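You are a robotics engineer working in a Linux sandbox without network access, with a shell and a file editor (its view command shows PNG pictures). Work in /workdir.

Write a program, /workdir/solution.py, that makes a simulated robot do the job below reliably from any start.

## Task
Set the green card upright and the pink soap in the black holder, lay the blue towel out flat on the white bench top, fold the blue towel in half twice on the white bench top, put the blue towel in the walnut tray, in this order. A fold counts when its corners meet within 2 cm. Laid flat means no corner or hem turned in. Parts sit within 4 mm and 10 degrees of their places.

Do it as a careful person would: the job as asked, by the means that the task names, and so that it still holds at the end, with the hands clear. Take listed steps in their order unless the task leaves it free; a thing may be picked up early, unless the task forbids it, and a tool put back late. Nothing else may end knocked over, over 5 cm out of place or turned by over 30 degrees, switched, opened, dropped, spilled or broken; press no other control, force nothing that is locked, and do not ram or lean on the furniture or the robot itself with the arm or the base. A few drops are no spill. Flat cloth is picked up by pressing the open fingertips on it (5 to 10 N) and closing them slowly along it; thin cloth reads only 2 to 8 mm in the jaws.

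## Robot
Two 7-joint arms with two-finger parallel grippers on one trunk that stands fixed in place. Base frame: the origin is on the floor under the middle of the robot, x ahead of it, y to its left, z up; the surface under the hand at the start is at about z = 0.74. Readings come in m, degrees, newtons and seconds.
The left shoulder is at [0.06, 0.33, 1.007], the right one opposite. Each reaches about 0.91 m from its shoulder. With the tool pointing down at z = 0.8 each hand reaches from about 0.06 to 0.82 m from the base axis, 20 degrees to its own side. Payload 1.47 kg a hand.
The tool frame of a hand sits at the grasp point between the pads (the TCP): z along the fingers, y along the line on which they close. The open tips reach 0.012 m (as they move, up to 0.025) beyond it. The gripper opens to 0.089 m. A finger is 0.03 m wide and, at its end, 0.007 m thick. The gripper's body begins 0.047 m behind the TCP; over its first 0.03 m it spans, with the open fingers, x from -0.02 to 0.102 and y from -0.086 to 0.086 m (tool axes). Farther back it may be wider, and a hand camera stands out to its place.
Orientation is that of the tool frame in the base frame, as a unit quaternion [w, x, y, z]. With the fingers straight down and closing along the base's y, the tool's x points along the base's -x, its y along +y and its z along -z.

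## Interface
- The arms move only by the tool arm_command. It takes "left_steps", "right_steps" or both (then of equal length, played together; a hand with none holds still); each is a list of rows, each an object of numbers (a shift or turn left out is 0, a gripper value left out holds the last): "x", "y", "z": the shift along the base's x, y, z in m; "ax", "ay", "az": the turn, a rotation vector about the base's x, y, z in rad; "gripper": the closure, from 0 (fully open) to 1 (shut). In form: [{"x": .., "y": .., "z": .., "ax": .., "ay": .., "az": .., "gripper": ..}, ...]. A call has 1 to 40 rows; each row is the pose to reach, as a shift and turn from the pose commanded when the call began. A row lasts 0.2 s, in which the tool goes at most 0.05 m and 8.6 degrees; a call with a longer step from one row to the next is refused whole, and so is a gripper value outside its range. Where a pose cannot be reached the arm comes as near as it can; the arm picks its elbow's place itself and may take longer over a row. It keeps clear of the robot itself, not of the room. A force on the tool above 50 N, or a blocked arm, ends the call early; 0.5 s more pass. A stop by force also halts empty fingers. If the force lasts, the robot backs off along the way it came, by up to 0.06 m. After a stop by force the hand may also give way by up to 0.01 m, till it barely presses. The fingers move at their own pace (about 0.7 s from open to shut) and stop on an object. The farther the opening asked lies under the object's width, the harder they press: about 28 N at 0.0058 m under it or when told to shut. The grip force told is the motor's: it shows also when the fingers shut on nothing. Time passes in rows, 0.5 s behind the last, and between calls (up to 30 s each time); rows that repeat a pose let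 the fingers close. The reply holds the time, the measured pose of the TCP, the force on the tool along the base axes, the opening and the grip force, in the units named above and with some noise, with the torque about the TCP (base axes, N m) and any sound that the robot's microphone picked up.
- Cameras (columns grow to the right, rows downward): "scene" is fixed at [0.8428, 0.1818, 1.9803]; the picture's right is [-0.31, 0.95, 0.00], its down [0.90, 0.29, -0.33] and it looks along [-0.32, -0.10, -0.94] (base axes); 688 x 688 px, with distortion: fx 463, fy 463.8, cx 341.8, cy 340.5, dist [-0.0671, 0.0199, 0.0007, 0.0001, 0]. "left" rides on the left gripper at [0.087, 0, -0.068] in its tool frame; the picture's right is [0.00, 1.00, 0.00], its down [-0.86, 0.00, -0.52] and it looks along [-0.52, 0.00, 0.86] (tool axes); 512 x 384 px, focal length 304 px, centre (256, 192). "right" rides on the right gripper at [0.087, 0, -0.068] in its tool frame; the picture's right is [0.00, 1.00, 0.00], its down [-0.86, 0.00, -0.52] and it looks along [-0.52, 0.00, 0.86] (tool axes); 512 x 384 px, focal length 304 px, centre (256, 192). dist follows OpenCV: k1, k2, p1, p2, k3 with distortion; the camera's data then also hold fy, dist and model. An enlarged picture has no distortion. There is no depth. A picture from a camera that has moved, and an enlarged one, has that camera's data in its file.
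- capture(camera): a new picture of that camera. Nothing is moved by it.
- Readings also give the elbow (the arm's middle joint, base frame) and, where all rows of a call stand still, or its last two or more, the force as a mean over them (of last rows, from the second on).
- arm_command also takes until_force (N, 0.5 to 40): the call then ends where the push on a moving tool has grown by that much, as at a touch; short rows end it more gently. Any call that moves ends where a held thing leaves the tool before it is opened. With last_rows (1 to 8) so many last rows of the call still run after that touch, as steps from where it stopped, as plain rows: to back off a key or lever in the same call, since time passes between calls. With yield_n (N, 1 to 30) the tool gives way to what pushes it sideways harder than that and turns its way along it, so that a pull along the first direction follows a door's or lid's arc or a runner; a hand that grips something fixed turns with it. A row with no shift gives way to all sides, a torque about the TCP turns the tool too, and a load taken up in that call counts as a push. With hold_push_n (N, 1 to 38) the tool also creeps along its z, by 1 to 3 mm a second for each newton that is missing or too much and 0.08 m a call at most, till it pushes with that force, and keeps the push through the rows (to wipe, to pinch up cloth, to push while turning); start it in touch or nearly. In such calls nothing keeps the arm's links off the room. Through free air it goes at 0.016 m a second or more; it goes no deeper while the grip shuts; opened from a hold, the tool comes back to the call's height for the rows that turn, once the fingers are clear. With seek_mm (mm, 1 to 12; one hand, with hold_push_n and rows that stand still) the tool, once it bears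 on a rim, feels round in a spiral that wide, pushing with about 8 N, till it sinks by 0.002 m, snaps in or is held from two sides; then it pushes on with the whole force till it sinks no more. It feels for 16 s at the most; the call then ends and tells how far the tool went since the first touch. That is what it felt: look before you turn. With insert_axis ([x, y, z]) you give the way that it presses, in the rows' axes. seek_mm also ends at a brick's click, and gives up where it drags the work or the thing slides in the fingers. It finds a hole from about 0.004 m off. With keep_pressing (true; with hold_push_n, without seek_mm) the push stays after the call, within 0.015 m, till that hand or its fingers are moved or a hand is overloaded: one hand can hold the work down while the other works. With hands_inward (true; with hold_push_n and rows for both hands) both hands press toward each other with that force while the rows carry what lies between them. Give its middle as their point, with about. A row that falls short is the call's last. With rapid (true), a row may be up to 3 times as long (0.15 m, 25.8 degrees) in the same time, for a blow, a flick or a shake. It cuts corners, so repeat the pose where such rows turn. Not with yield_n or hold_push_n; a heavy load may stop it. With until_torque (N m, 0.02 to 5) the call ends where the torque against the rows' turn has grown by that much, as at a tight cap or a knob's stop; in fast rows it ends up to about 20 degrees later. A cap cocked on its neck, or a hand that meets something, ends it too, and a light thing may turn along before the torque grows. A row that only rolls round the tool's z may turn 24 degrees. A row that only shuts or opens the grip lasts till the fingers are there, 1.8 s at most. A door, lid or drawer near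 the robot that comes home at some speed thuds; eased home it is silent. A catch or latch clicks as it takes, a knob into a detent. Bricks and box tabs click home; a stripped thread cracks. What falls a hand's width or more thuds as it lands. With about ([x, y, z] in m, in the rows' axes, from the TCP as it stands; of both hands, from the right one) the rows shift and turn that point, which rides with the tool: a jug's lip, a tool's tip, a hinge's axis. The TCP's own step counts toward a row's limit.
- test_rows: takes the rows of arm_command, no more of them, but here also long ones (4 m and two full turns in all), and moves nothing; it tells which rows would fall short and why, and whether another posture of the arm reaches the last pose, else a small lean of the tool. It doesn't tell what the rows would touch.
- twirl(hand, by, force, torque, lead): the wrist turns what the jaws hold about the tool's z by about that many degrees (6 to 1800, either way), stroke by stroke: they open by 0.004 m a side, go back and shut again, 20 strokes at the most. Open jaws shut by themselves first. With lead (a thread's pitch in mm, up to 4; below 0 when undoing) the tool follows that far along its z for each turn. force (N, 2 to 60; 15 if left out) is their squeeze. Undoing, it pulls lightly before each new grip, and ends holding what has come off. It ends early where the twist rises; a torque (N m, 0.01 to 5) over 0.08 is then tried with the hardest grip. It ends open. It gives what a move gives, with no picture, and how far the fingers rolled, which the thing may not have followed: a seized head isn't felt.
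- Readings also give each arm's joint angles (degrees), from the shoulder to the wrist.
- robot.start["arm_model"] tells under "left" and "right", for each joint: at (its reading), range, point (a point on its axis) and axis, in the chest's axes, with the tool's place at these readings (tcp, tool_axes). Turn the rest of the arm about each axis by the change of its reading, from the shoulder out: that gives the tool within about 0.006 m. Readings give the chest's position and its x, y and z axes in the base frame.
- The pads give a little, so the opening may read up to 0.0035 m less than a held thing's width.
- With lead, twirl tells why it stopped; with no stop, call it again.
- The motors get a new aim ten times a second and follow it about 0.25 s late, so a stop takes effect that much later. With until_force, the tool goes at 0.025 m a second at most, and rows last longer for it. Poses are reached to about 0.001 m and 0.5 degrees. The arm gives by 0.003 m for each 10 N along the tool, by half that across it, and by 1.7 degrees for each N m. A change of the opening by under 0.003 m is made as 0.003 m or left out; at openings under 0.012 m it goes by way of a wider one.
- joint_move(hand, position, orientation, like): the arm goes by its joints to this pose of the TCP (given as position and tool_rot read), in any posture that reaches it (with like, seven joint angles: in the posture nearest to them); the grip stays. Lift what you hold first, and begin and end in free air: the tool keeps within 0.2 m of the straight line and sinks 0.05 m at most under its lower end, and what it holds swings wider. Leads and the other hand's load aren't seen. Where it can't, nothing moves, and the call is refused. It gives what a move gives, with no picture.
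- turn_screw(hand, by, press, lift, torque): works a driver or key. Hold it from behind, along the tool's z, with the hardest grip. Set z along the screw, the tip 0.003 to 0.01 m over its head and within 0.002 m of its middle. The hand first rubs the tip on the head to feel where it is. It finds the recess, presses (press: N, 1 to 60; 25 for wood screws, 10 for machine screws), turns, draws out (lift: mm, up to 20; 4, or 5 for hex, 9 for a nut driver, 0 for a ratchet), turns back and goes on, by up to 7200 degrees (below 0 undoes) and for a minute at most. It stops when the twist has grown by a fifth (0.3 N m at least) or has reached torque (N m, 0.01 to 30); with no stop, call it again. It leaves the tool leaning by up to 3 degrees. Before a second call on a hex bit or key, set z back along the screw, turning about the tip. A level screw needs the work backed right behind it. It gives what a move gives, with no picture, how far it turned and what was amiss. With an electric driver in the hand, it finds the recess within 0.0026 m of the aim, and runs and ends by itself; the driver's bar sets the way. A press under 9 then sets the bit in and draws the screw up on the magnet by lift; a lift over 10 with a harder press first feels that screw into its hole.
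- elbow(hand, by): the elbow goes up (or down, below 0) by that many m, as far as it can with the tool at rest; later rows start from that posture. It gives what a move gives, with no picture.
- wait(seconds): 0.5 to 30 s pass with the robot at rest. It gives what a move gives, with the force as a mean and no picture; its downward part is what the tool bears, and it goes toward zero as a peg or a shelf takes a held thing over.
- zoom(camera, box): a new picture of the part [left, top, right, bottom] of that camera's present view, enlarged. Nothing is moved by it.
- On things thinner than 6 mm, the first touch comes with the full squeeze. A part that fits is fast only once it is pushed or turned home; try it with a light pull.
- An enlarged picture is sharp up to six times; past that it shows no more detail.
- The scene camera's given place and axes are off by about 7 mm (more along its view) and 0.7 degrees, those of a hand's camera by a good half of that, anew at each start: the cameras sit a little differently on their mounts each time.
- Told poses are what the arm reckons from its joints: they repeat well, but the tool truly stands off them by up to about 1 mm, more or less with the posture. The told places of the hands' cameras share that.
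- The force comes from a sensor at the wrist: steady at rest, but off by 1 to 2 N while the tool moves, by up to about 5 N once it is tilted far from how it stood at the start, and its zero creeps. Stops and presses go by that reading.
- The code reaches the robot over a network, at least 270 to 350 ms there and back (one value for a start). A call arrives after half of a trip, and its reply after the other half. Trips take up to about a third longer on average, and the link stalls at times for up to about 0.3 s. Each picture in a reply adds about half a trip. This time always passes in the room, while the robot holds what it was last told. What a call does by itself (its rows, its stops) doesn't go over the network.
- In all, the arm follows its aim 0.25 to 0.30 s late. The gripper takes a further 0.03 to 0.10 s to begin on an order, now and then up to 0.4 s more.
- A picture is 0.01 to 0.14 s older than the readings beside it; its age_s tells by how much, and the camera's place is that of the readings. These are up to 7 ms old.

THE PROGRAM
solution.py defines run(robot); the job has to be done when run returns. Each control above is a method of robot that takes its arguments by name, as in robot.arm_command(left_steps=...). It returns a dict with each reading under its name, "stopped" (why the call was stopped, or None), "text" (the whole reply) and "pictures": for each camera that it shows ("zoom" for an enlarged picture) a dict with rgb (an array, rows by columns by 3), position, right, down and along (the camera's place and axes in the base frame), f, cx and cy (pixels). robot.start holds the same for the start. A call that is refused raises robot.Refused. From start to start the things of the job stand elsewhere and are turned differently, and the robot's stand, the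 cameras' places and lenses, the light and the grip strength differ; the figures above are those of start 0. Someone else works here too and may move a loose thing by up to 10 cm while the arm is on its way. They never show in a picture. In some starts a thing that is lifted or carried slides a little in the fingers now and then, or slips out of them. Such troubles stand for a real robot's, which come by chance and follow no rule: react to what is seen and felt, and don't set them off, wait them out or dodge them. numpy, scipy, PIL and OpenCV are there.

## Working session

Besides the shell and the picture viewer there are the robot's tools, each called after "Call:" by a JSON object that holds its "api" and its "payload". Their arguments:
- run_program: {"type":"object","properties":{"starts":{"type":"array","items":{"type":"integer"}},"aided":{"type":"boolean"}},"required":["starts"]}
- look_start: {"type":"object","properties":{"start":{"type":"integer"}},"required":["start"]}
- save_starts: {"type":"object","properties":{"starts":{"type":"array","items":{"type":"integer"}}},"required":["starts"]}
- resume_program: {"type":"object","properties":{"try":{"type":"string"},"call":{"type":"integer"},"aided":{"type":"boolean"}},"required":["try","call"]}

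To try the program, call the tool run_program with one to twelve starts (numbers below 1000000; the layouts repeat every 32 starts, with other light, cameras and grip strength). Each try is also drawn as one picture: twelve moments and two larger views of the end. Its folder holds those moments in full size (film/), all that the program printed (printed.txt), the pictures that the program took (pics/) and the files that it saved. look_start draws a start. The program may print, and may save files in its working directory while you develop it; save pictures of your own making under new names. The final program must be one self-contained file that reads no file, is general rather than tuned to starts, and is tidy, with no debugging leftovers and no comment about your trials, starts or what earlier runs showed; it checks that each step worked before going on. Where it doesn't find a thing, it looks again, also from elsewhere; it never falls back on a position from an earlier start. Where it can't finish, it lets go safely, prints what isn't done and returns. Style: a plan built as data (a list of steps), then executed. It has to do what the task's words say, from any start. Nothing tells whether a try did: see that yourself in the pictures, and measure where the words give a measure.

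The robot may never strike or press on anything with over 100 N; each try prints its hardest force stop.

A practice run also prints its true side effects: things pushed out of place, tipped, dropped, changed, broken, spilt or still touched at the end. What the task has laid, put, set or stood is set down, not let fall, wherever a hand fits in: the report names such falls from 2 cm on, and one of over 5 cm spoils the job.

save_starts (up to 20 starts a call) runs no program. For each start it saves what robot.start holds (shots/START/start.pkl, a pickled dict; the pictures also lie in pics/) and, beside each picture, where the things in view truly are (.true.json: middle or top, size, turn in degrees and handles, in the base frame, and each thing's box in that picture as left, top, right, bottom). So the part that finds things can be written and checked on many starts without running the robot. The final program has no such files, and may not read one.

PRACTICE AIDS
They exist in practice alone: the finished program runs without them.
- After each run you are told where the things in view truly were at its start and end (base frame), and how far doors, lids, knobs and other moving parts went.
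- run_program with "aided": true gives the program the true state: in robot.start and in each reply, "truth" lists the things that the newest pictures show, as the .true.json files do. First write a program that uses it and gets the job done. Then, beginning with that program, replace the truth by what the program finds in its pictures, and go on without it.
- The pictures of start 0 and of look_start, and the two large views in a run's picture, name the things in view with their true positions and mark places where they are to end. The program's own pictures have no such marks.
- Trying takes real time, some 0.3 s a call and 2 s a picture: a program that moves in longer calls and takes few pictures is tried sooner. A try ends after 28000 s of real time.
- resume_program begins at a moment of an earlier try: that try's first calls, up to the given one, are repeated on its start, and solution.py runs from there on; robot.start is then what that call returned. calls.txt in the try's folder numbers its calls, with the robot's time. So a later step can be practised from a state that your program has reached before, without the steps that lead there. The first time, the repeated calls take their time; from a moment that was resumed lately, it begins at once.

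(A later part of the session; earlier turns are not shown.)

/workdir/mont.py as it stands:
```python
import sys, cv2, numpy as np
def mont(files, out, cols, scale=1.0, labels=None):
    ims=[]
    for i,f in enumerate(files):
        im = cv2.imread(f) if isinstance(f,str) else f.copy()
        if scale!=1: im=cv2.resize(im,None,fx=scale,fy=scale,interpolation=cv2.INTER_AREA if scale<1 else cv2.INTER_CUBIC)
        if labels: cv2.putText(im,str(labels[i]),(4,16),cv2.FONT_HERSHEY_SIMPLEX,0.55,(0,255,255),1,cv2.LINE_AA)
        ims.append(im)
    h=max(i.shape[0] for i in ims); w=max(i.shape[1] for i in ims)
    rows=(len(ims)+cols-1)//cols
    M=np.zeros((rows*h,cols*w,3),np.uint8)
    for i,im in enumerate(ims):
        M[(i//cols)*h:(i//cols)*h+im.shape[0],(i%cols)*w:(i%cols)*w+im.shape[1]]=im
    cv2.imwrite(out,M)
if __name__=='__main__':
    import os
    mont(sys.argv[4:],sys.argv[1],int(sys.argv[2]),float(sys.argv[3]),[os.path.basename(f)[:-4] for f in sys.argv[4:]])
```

View /workdir/v/m0.png

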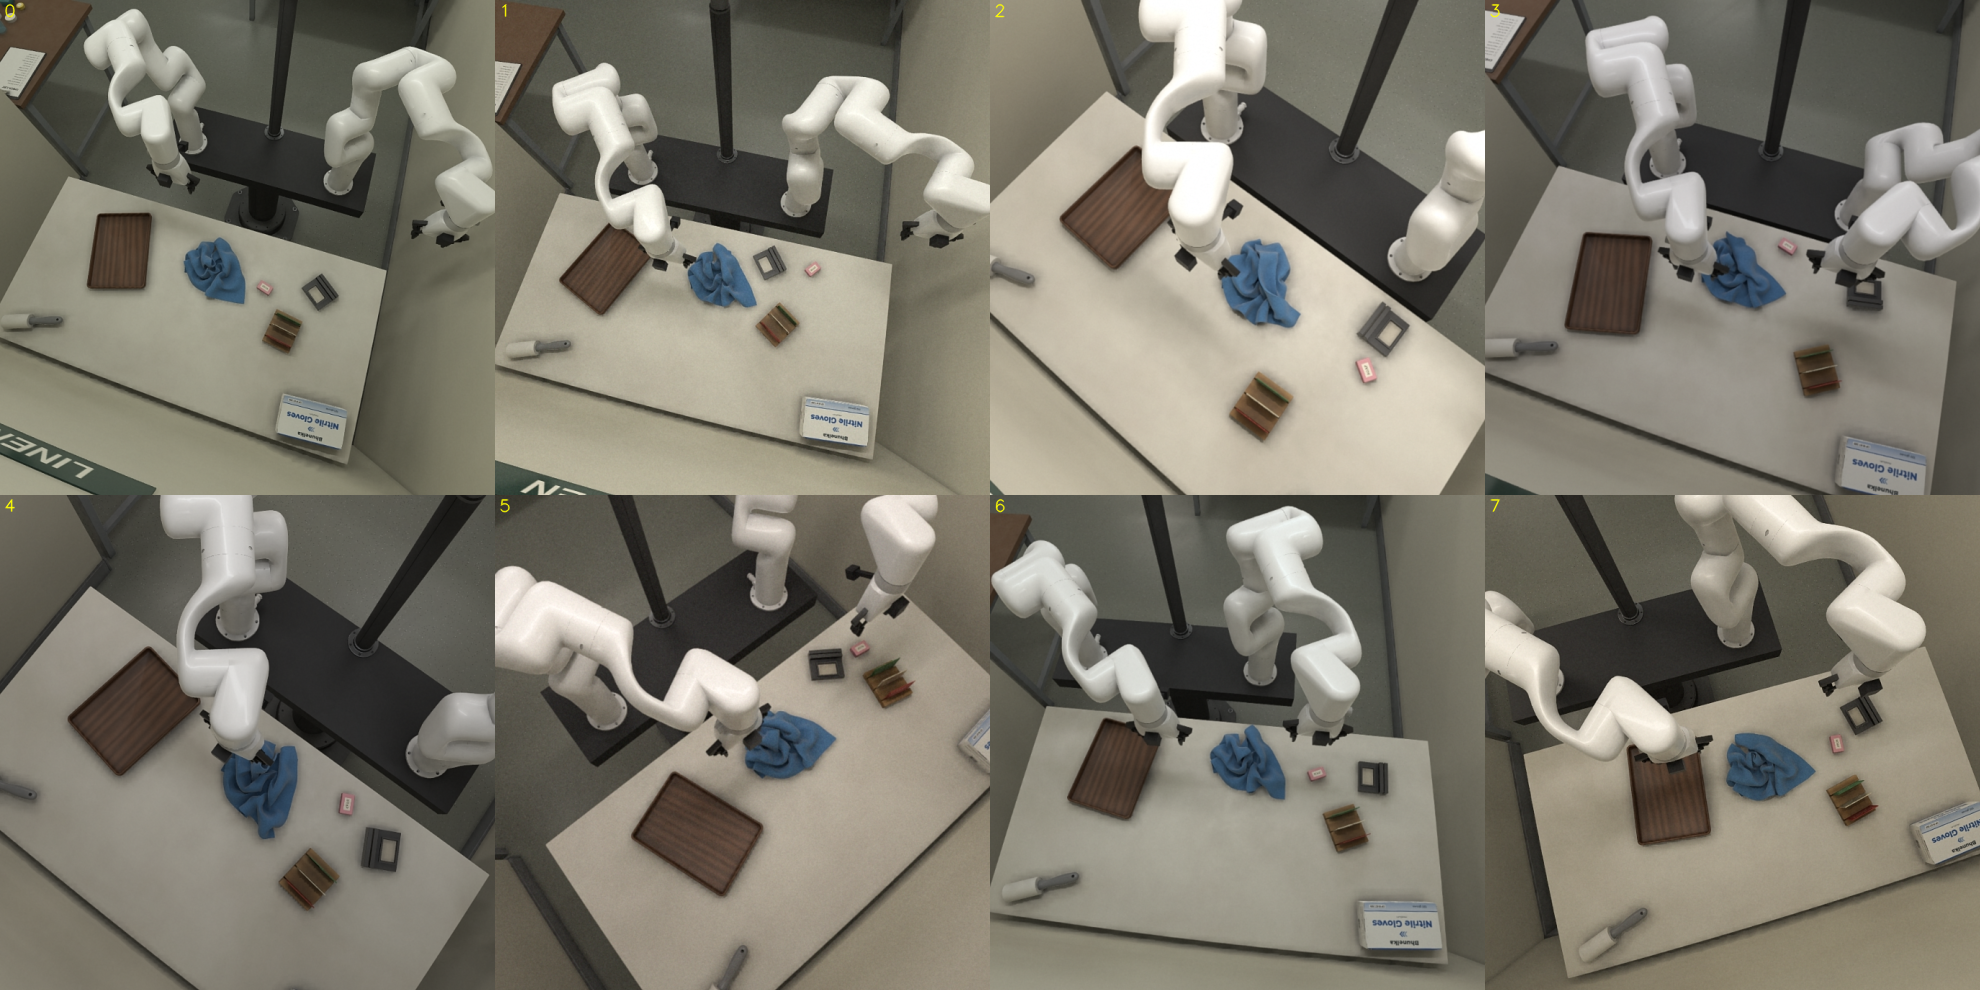

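View /workdir/v/m1.png

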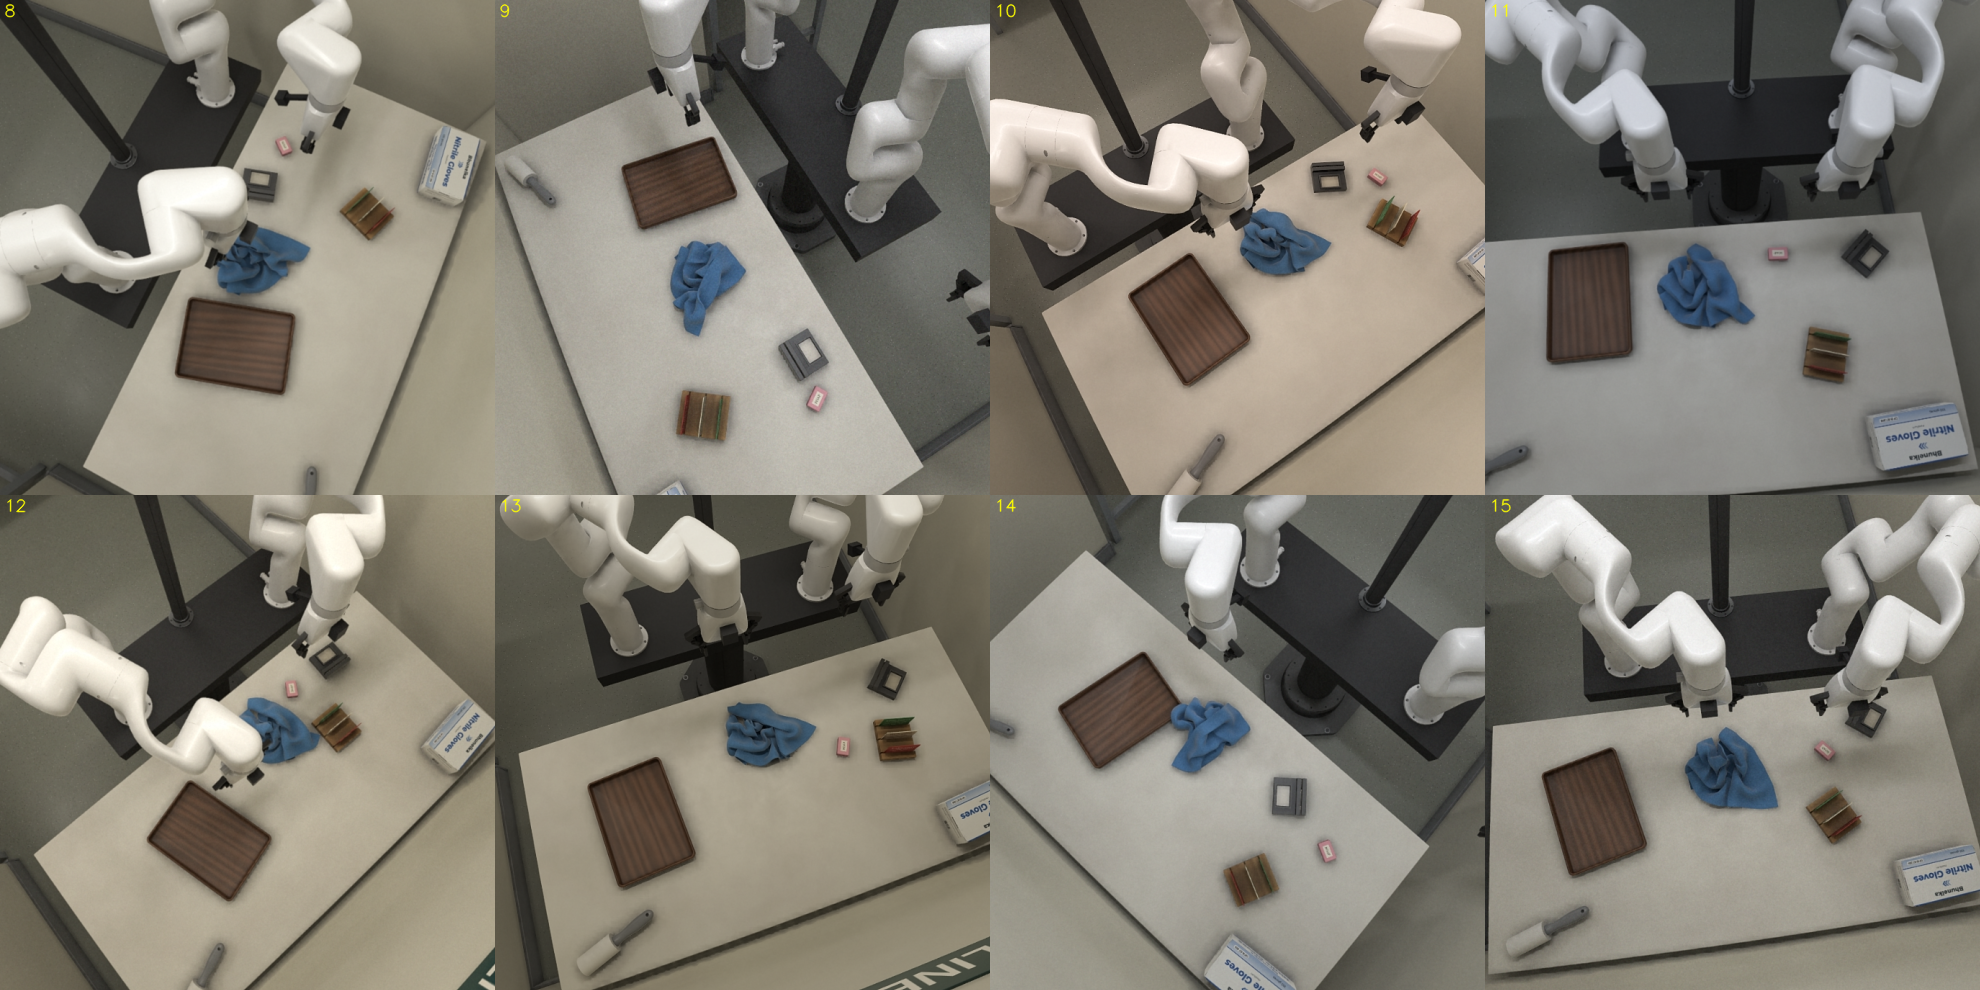

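View /workdir/v/m3.png

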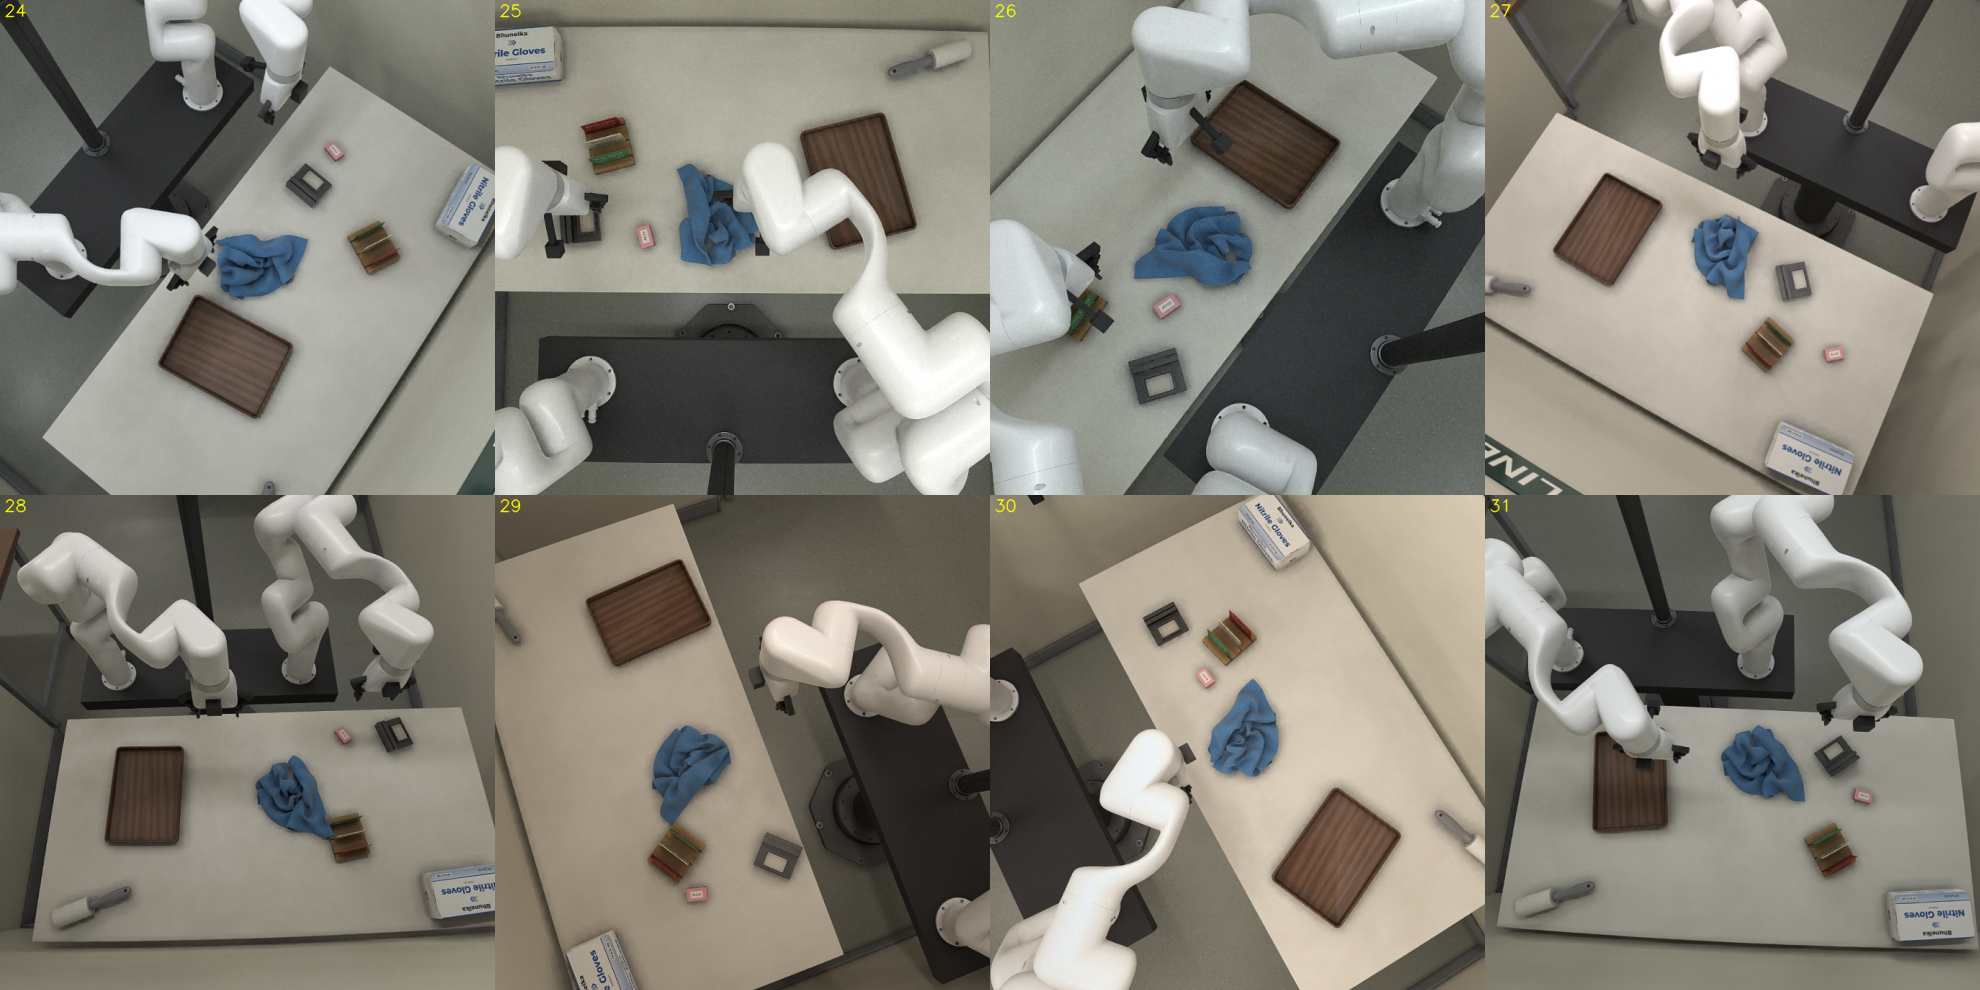

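```bash
cd /workdir && python3 -c "
import json
import numpy as np
for i in range(32):
    d=json.load(open(f'shots/{i}/pics/000_scene.true.json'))
    t=[t for t in d['things'] if t['name']=='blue towel'][0]
    b=[t for t in d['things'] if t['name']=='white bench top'][0]
    print(i, np.round(np.array(t['centre'])-b['top'],3).tolist(), t['top_z'], np.round(np.array(t['own_corners'])-[t['centre'][0],t['centre'][1],0.74],3).tolist())
"
cat > solution.py <<'E'
import numpy as np, time, os
from scipy.spatial.transform import Rotation as Rot
def R_of(q): return Rot.from_quat([q[1],q[2],q[3],q[0]]).as_matrix()
def down(yaw): return Rot.from_euler('z',yaw,degrees=True).as_matrix()@np.diag([-1.,1,-1])
def run(robot):
    st=dict(robot.start)
    print(dir(robot)); print(os.getcwd(), os.cpu_count())
    T={t['name']:t for t in st['truth']} if isinstance(st['truth'],list) else st['truth']
    print(T)
    def go(h,p,R,g=None):
        p0=np.array(st[h+'_position']);R0=R_of(st[h+'_tool_rot'])
        d=np.array(p)-p0; w=Rot.from_matrix(R@R0.T).as_rotvec()
        n=int(max(np.linalg.norm(d)/0.045,np.linalg.norm(w)/0.14))+1
        rows=[dict(zip(['x','y','z','ax','ay','az'],map(float,np.r_[d,w]*(i+1)/n))) for i in range(n)]
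        if g is not None:
            for r in rows: r['gripper']=g
        t=time.time()
        r=robot.arm_command(**{h+'_steps':rows}); st.update(r); print(r['text'], list(r['pictures']), time.time()-t)
    def cap(c):
        t=time.time(); r=robot.capture(camera=c); print('cap',time.time()-t, r['text']); return r
    for n in ['black holder','green card','blue towel']:
        b=[t for t in st['truth'] if t['name']==n][0]
        c=np.array(b['centre'])
        p=robot.start['pictures']['scene']
        v=c-p['position']; u=p['cx']+p['f']*(v@p['right'])/(v@p['along']); w=p['cy']+p['f']*(v@p['down'])/(v@p['along'])
        t=time.time(); r=robot.zoom(camera='scene',box=[int(u-58),int(w-58),int(u+58),int(w+58)]); print(time.time()-t,r['text'],{k:(v if k!='rgb' else v.shape) for k,v in r['pictures']['zoom'].items()})
    c=np.array(T['black holder']['centre']); yaw=T['black holder']['yaw']
    for dy in (0,-90):
        R=down(yaw+dy)
        go('left',c+[0,0,0.10]+R[:,0]*0.02,R); cap('left')
        r=robot.zoom(camera='left',box=[128,60,384,252])
    c=np.array(T['green card']['centre']); yaw=T['green card']['yaw']+90
    R=down(yaw); go('left',c+[0,0,0.12]+R[:,0]*0.05,R); cap('left')
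    c=np.array(T['pink soap']['centre']); yaw=T['pink soap']['yaw']+90
    R=down(yaw); go('left',c+[0,0,0.12],R); cap('left')
    c=np.array(T['blue towel']['centre'])
    go('left',[0.4,0.5,1.0],down(0))
    R=down(0); go('right',c+[-0.06,0,0.17],R); r=cap('right'); print(r.get('truth'))
    print(robot.test_rows(right_steps=[{'x':0.5}]))
E
```

```text
0 [-0.152, 0.049, 0.019] 0.807 [[-0.063, -0.019, 0.003], [0.05, -0.1, 0.003], [0.094, 0.158, 0.004], [-0.124, -0.015, 0.013]]
1 [-0.147, 0.039, 0.019] 0.801 [[-0.059, -0.031, 0.003], [0.066, -0.087, 0.003], [0.07, 0.169, 0.003], [-0.128, -0.031, 0.018]]
2 [-0.163, 0.051, 0.023] 0.814 [[-0.087, -0.058, 0.003], [0.075, -0.07, 0.003], [0.0, 0.133, 0.003], [-0.069, -0.073, 0.026]]
3 [-0.168, 0.008, 0.019] 0.804 [[-0.069, -0.034, 0.003], [0.066, -0.088, 0.003], [0.022, 0.173, 0.004], [-0.111, -0.061, 0.028]]
4 [-0.187, 0.044, 0.02] 0.822 [[-0.067, -0.015, 0.004], [0.043, -0.103, 0.003], [0.102, 0.123, 0.003], [-0.129, 0.021, 0.012]]
5 [-0.15, 0.009, 0.019] 0.808 [[-0.061, -0.019, 0.003], [0.048, -0.101, 0.003], [0.097, 0.151, 0.004], [-0.119, -0.006, 0.018]]
6 [-0.206, 0.054, 0.019] 0.8 [[-0.063, -0.027, 0.003], [0.05, -0.102, 0.003], [0.116, 0.143, 0.003], [-0.131, 0.014, 0.024]]
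7 [-0.104, 0.029, 0.019] 0.797 [[-0.075, -0.043, 0.003], [0.073, -0.082, 0.003], [0.06, 0.166, 0.004], [-0.12, -0.049, 0.017]]
8 [-0.18, 0.023, 0.02] 0.802 [[-0.078, 0.002, 0.004], [0.019, -0.11, 0.003], [0.149, 0.108, 0.003], [-0.129, 0.043, 0.01]]
9 [-0.084, 0.005, 0.022] 0.805 [[-0.066, -0.021, 0.003], [0.047, -0.097, 0.003], [0.084, 0.136, 0.003], [-0.097, -0.048, 0.037]]
10 [-0.156, 0.002, 0.021] 0.805 [[-0.07, -0.004, 0.003], [0.033, -0.1, 0.003], [0.096, 0.144, 0.004], [-0.119, -0.02, 0.027]]
11 [-0.165, 0.026, 0.02] 0.802 [[-0.074, -0.023, 0.003], [0.052, -0.096, 0.003], [0.085, 0.149, 0.003], [-0.13, -0.002, 0.009]]
12 [-0.16, 0.101, 0.019] 0.806 [[-0.068, -0.001, 0.003], [0.023, -0.106, 0.003], [0.113, 0.117, 0.003], [-0.129, 0.02, 0.018]]
13 [-0.171, 0.02, 0.02] 0.804 [[-0.076, -0.052, 0.003], [0.077, -0.073, 0.003], [0.034, 0.171, 0.004], [-0.105, -0.068, 0.031]]
14 [-0.173, 0.004, 0.023] 0.809 [[-0.078, 0.007, 0.003], [0.015, -0.121, 0.009], [0.145, -0.012, 0.01], [-0.101, -0.015, 0.008]]
15 [-0.12, -0.009, 0.018] 0.816 [[-0.07, -0.016, 0.003], [0.042, -0.102, 0.003], [0.123, 0.143, 0.004], [-0.132, 0.022, 0.011]]
16 [-0.103, 0.032, 0.02] 0.804 [[-0.069, 0.009, 0.003], [0.013, -0.1, 0.003], [0.14, 0.102, 0.003], [-0.121, 0.043, 0.022]]
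17 [-0.166, 0.006, 0.021] 0.8 [[-0.068, -0.006, 0.003], [0.032, -0.102, 0.003], [0.063, 0.117, 0.003], [-0.134, 0.02, 0.013]]
18 [-0.147, 0.09, 0.021] 0.808 [[-0.077, -0.037, 0.003], [0.069, -0.084, 0.003], [0.049, 0.158, 0.003], [-0.123, -0.044, 0.022]]
19 [-0.046, 0.053, 0.019] 0.801 [[-0.083, -0.001, 0.003], [0.023, -0.11, 0.003], [0.123, 0.135, 0.004], [-0.13, 0.014, 0.02]]
20 [-0.12, 0.079, 0.019] 0.809 [[-0.061, -0.01, 0.003], [0.042, -0.103, 0.003], [0.103, 0.151, 0.004], [-0.137, 0.029, 0.003]]
21 [-0.169, 0.04, 0.019] 0.818 [[-0.069, -0.023, 0.003], [0.058, -0.094, 0.003], [0.091, 0.158, 0.004], [-0.127, -0.014, 0.006]]
22 [-0.096, 0.026, 0.02] 0.802 [[-0.078, 0.004, 0.003], [0.014, -0.112, 0.003], [0.141, 0.115, 0.004], [-0.094, -0.01, 0.029]]
23 [-0.185, 0.013, 0.019] 0.804 [[-0.057, -0.029, 0.003], [0.065, -0.092, 0.003], [0.074, 0.171, 0.003], [-0.127, -0.029, 0.007]]
24 [-0.167, 0.03, 0.02] 0.793 [[-0.058, -0.008, 0.003], [0.037, -0.104, 0.003], [0.086, 0.152, 0.004], [-0.126, -0.013, 0.026]]
25 [-0.172, 0.03, 0.021] 0.811 [[-0.07, 0.004, 0.003], [0.013, -0.107, 0.003], [0.134, 0.096, 0.003], [-0.113, 0.005, 0.026]]
26 [-0.156, 0.06, 0.02] 0.801 [[-0.074, -0.023, 0.003], [0.056, -0.093, 0.003], [0.084, 0.153, 0.003], [-0.118, -0.024, 0.036]]
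27 [-0.178, 0.055, 0.022] 0.805 [[-0.065, -0.004, 0.003], [0.026, -0.106, 0.003], [0.112, 0.125, 0.003], [-0.115, -0.008, 0.019]]
28 [-0.053, 0.064, 0.021] 0.81 [[-0.072, -0.005, 0.003], [0.024, -0.106, 0.003], [0.126, 0.118, 0.025], [-0.127, 0.018, 0.026]]
29 [-0.133, 0.09, 0.022] 0.803 [[-0.077, -0.004, 0.003], [0.037, -0.095, 0.003], [0.101, 0.133, 0.003], [-0.116, 0.002, 0.05]]
30 [-0.147, 0.025, 0.02] 0.803 [[-0.082, -0.009, 0.003], [0.038, -0.097, 0.003], [0.112, 0.143, 0.004], [-0.115, -0.015, 0.03]]
31 [-0.171, 0.048, 0.019] 0.803 [[-0.067, -0.023, 0.003], [0.045, -0.105, 0.003], [0.113, 0.145, 0.003], [-0.118, -0.006, 0.021]]
```

Call:
{"api": "run_program", "payload": {"starts": [0], "aided": true}}

```text
start 0: the program ran to its end; ended at 22 s after 17 calls; force stops 0; side effects: none; picture: runs/004_start0/film.png
truly, at the start (base frame, m): black holder middle [0.545, 0.366, 0.755], turned 51.0 degrees; green card middle [0.683, 0.277, 0.783], turned -99.0 degrees; pink soap middle [0.591, 0.164, 0.749], turned -106.0 degrees; blue towel middle [0.577, -0.051, 0.759], its own corners [[0.514, -0.07, 0.743], [0.627, -0.151, 0.743], [0.671, 0.107, 0.744], [0.453, -0.066, 0.753]], 33% lying open; white bench top top [0.729, -0.1, 0.74], turned -90.0 degrees; tray top [0.62, -0.424, 0.745], turned -72.0 degrees; walnut tray middle [0.62, -0.424, 0.752], turned -72.0 degrees
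truly, at the end (base frame, m): black holder middle [0.545, 0.366, 0.755], turned 51.0 degrees; green card middle [0.683, 0.277, 0.783], turned -99.0 degrees; pink soap middle [0.591, 0.164, 0.749], turned -106.0 degrees; blue towel middle [0.577, -0.051, 0.759], its own corners [[0.514, -0.07, 0.743], [0.627, -0.151, 0.743], [0.671, 0.107, 0.744], [0.453, -0.066, 0.753]], 33% lying open; white bench top top [0.729, -0.1, 0.74], turned -90.0 degrees; tray top [0.62, -0.424, 0.745], turned -72.0 degrees; cream card middle [0.724, 0.27, 0.783], turned -99.0 degrees; oak card rack middle [0.724, 0.27, 0.751], turned -99.0 degrees; red card middle [0.766, 0.264, 0.783], turned -99.0 degrees; walnut tray middle [0.62, -0.424, 0.752], turned -72.0 degrees
': -90.0}, {'name': 'tray', 'top': [0.62, -0.424, 0.745], 'size': [0.213, 0.298], 'yaw': -72.0}, {'name': 'cream card', 'centre': [0.724, 0.27, 0.783], 'size': [0.09, 0.002, 0.07], 'yaw': -99.0, 'tilt': 0, 'foot_top_z': [0.748, 0.818]}, {'name': 'oak card rack', 'centre': [0.724, 0.27, 0.751], 'size': [0.104, 0.124, 0.022], 'yaw': -99.0, 'tilt': 0, 'foot_top_z': [0.74, 0.762]}, {'name': 'red card', 'centre': [0.766, 0.264, 0.783], 'size': [0.09, 0.002, 0.07], 'yaw': -99.0, 'tilt': 0, 'foot_top_z': [0.748, 0.818]}, {'name': 'walnut tray', 'centre': [0.62, -0.424, 0.752], 'size': [0.225, 0.31, 0.024], 'yaw': -72.0, 'tilt': 0, 'foot_top_z': [0.74, 0.764]}]
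{'stopped': None, 'text': 'right hand would fall short: row 1 (row 1: the arm is stretched; short by 0.312 m and 0.0 degrees; no clear posture reaches the last pose from here)', 'right hand would fall short': 'row 1 (row 1: the arm is stretched; short by 0.312 m and 0.0 degrees; no clear posture reaches the last pose from here)', 'truth': [{'name': 'black holder', 'centre': [0.545, 0.366, 0.755], 'size': [0.104, 0.092, 0.03], 'yaw': 51.0, 'tilt': 0, 'foot_top_z': [0.74, 0.77]}, {'name': 'green card', 'centre': [0.683, 0.277, 0.783], 'size': [0.09, 0.002, 0.07], 'yaw': -99.0, 'tilt': 0, 'foot_top_z': [0.748, 0.818]}, {'name': 'pink soap', 'centre': [0.591, 0.164, 0.749], 'size': [0.055, 0.035, 0.019], 'yaw': -106.0, 'tilt': 0, 'foot_top_z': [0.74, 0.759]}, {'name': 'blue towel', 'centre': [0.577, -0.051, 0.759], 'corners': [[0.671, 0.107, 0.744], [0.653, 0.103, 0.743], [0.453, -0.066, 0.753], [0.592, -0.163, 0.767]], 'top_z': 0.807, 'own_corners': [[0.514, -0.07, 0.743], [0.627, -0.151, 0.743], [0.671, 0.107, 0.744], [0.453, -0.066, 0.753]], 'lies_open': 0.33}, {'name': 'white bench top', 'top': [0.729, -0.1, 0.74], 'size': [1.39, 0.69], 'yaw': -90.0}, {'name': 'tray', 'top': [0.62, -0.424, 0.745], 'size': [0.213, 0.298], 'yaw': -72.0}, {'name': 'cream card', 'centre': [0.724, 0.27, 0.783], 'size': [0.09, 0.002, 0.07], 'yaw': -99.0, 'tilt': 0, 'foot_top_z': [0.748, 0.818]}, {'name': 'oak card rack', 'centre': [0.724, 0.27, 0.751], 'size': [0.104, 0.124, 0.022], 'yaw': -99.0, 'tilt': 0, 'foot_top_z': [0.74, 0.762]}, {'name': 'red card', 'centre': [0.766, 0.264, 0.783], 'size': [0.09, 0.002, 0.07], 'yaw': -99.0, 'tilt': 0, 'foot_top_z': [0.748, 0.818]}, {'name': 'walnut tray', 'centre': [0.62, -0.424, 0.752], 'size': [0.225, 0.31, 0.024], 'yaw': -72.0, 'tilt': 0, 'foot_top_z':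 [0.74, 0.764]}], 'pictures': {}}
```

```bash
cd /workdir; ls runs/004_start0 runs/004_start0/pics; cat runs/004_start0/calls.txt; cut -c1-400 runs/004_start0/printed.txt | head -90; python3 mont.py v/a.png 3 1 $(ls runs/004_start0/pics/*.png | grep -v 000_)
```

```text
runs/004_start0:
calls.txt
film
film.png
pics
printed.txt
solution.py

runs/004_start0/pics:
000_left.json
000_left.png
000_right.json
000_right.png
000_scene.json
000_scene.png
001_zoom.json
001_zoom.png
002_zoom.json
002_zoom.png
003_zoom.json
003_zoom.png
006_left.json
006_left.png
007_zoom.json
007_zoom.png
009_left.json
009_left.png
011_zoom.json
011_zoom.png
013_left.json
013_left.png
015_left.json
015_left.png
019_right.json
019_right.png
1 0.2 s zoom
2 0.7 s zoom
3 1.1 s zoom
4 5.5 s arm_command
5 5.8 s capture
6 6.2 s zoom
7 10.3 s arm_command
8 10.7 s capture
9 11.1 s zoom
10 13.0 s arm_command
11 13.3 s capture
12 15.1 s arm_command
13 15.4 s capture
14 19.2 s arm_command
15 21.3 s arm_command
16 21.6 s capture
17 22.1 s test_rows
['Refused', '__class__', '__delattr__', '__dict__', '__dir__', '__doc__', '__eq__', '__firstlineno__', '__format__', '__ge__', '__getattr__', '__getattribute__', '__getstate__', '__gt__', '__hash__', '__init__', '__init_subclass__', '__le__', '__lt__', '__module__', '__ne__', '__new__', '__reduce__', '__reduce_ex__', '__repr__', '__setattr__', '__sizeof__', '__static_attributes__', '__str__', '__s
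/workdir/runs/004_start0 2
{'black holder': {'name': 'black holder', 'centre': [0.545, 0.366, 0.755], 'size': [0.104, 0.092, 0.03], 'yaw': 51.0, 'tilt': 0, 'foot_top_z': [0.74, 0.77]}, 'green card': {'name': 'green card', 'centre': [0.683, 0.277, 0.783], 'size': [0.09, 0.002, 0.07], 'yaw': -99.0, 'tilt': 0, 'foot_top_z': [0.748, 0.818]}, 'pink soap': {'name': 'pink soap', 'centre': [0.591, 0.164, 0.749], 'size': [0.055, 0.0
1.3874993324279785 5.83 times; it has an f, cx and cy of its own {'position': array([0.8428, 0.1818, 1.9803]), 'right': array([-0.3081,  0.9514,  0.    ]), 'down': array([ 0.8972,  0.2905, -0.3327]), 'along': array([-0.3165, -0.1025, -0.943 ]), 'f': 2701.4, 'cx': -246.6, 'cy': -82.9, 'age_s': 0.088, 'rgb': (688, 688, 3)}
1.703500747680664 5.84 times; it has an f, cx and cy of its own {'position': array([0.8428, 0.1818, 1.9803]), 'right': array([-0.3081,  0.9514,  0.    ]), 'down': array([ 0.8972,  0.2905, -0.3327]), 'along': array([-0.3165, -0.1025, -0.943 ]), 'f': 2705.3, 'cx': 17.4, 'cy': -312.4, 'age_s': 0.071, 'rgb': (688, 688, 3)}
1.5513713359832764 5.89 times; it has an f, cx and cy of its own {'position': array([0.8428, 0.1818, 1.9803]), 'right': array([-0.3081,  0.9514,  0.    ]), 'down': array([ 0.8972,  0.2905, -0.3327]), 'along': array([-0.3165, -0.1025, -0.943 ]), 'f': 2729.1, 'cx': 651.1, 'cy': 127.7, 'age_s': 0.095, 'rgb': (688, 688, 3)}
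clock: 5.5
left_position: [0.5259, 0.358, 0.8597]
left_tool_rot: [0.0, -0.416, 0.91, -0.002]
left_ft_force: [0.0, 0.0, -0.2]
left_ft_torque: [0.0, -0.01, -0.01]
left_opening: 0.0888
left_finger_force: 0.1
left_joint angles: [-117.6, -104.5, 66.9, 119.6, 92.2, 117.0, 175.4]
left_elbow: [0.2359, 0.0959, 0.9538]
left hand out of reach, approached as far as the arm can: row 9 (row 9: joint 7 at its end (1 is at the shoulder); short by 0.011 m and 2.0 degrees)
right_position: [0.42, -0.194, 1.0534]
right_tool_rot: [0.0, 0.001, 1.0, 0.0]
right_ft_force: [0.0, 0.0, -0.2]
right_ft_torque: [0.0, -0.01, 0.01]
right_opening: 0.0888
right_finger_force: 0.0
right_joint angles: [81.5, -30.5, -47.8, 120.3, -22.3, 81.9, -138.6]
right_elbow: [0.0809, -0.4528, 1.2768]
left joints allow a turn about the tool's z of: [350.0, 0.0]
chest position: [-0.0001, -0.0002, 1.007]
chest axes: [[1.0, 0.0, 0.0], [0.0, 1.0, 0.0], [0.0, 0.0, 1.0]] [] 4.891655921936035
cap 1.4078519344329834 taken
clock: 10.3
left_position: [0.5296, 0.378, 0.8542]
left_tool_rot: [0.0, 0.334, 0.942, 0.001]
left_ft_force: [0.0, 0.0, -0.2]
left_ft_torque: [0.01, 0.0, 0.0]
left_opening: 0.0888
left_finger_force: 0.1
left_joint angles: [-117.3, -96.6, 72.5, 118.8, 87.5, 108.4, 85.4]
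left_elbow: [0.2391, 0.0929, 0.9891]
right_position: [0.4199, -0.194, 1.0534]
right_tool_rot: [0.0, 0.001, 1.0, 0.0]
right_ft_force: [0.0, -0.2, 0.2]
right_ft_torque: [0.04, -0.01, 0.01]
right_opening: 0.0888
right_finger_force: 0.1
right_joint angles: [81.5, -30.5, -47.8, 120.3, -22.3, 81.9, -138.6]
right_elbow: [0.0809, -0.4528, 1.2768]
left joints allow a turn about the tool's z of: [260.0, -90.0]
chest position: [-0.0001, -0.0002, 1.007]
chest axes: [[1.0, 0.0, 0.0], [0.0, 1.0, 0.0], [0.0, 0.0, 1.0]] [] 7.135282278060913
cap 1.0819268226623535 taken
clock: 13.0
left_position: [0.6334, 0.285, 0.9038]
left_tool_rot: [0.002, 0.081, 0.997, 0.001]
left_ft_force: [-0.2, 0.1, 0.2]
left_ft_torque: [0.0, -0.02, 0.0]
left_opening: 0.0888
left_finger_force: 0.0
left_joint angles: [-124.5, -89.7, 69.1, 91.0, 89.3, 110.7, 135.0]
left_elbow: [0.2661, 0.1161, 1.0271]
right_position: [0.4198, -0.1942, 1.0533]
right_tool_rot: [0.0, 0.001, 1.0, 0.0]
right_ft_force: [0.0, -0.1, 0.0]
right_ft_torque: [0.02, -0.01, 0.01]
right_opening: 0.0888
right_finger_force: 0.1
right_joint angles: [81.5, -30.5, -47.7, 120.3, -22.3, 81.9, -138.6]
right_elbow: [0.0809, -0.4528, 1.2768]
left joints allow a turn about the tool's z of: [310.0, -40.0]
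chest position: [-0.0001, -0.0002, 1.007]
chest axes: [[1.0, -0.0001, 0.0], [0.0001, 1.0, 0.0], [0.0, 0.0, 1.0]] [] 2.411316394805908
cap 0.9071142673492432 taken
clock: 15.1
left_position: [0.591, 0.1646, 0.8678]
left_tool_rot: [-0.002, 0.139, 0.99, -0.001]
left_ft_force: [0.1, -0.2, 0.0]
left_ft_torque: [0.03, 0.01, -0.01]
left_opening: 0.0888
left_finger_force: 0.0
left_joint angles: [-108.1, -94.8, 70.4, 98.2, 92.1, 110.4, 139.0]
left_elbow: [0.198, 0.066, 1.0]
right_position: [0.4197, -0.1945, 1.0533]
right_tool_rot: [0.0, 0.001, 1.0, 0.0]
right_ft_force: [-0.1, -0.2, 0.2]
right_ft_torque: [0.03, -0.01, 0.0]
right_opening: 0.0888
right_finger_force: 0.0
right_joint angles: [81.5, -30.5, -47.7, 120.4, -22.3, 81.9, -138.6]
right_elbow: [0.0809, -0.4528, 1.2768]
left joints allow a turn about the tool's z of: [320.0, -30.0]
chest position: [-0.0001, -0.0003, 1.007]
chest axes: [[1.0, -0.0001, 0.0], [0.0001, 1.0, 0.0], [0.0, 0.0, 1.0]] [] 2.513305902481079
```

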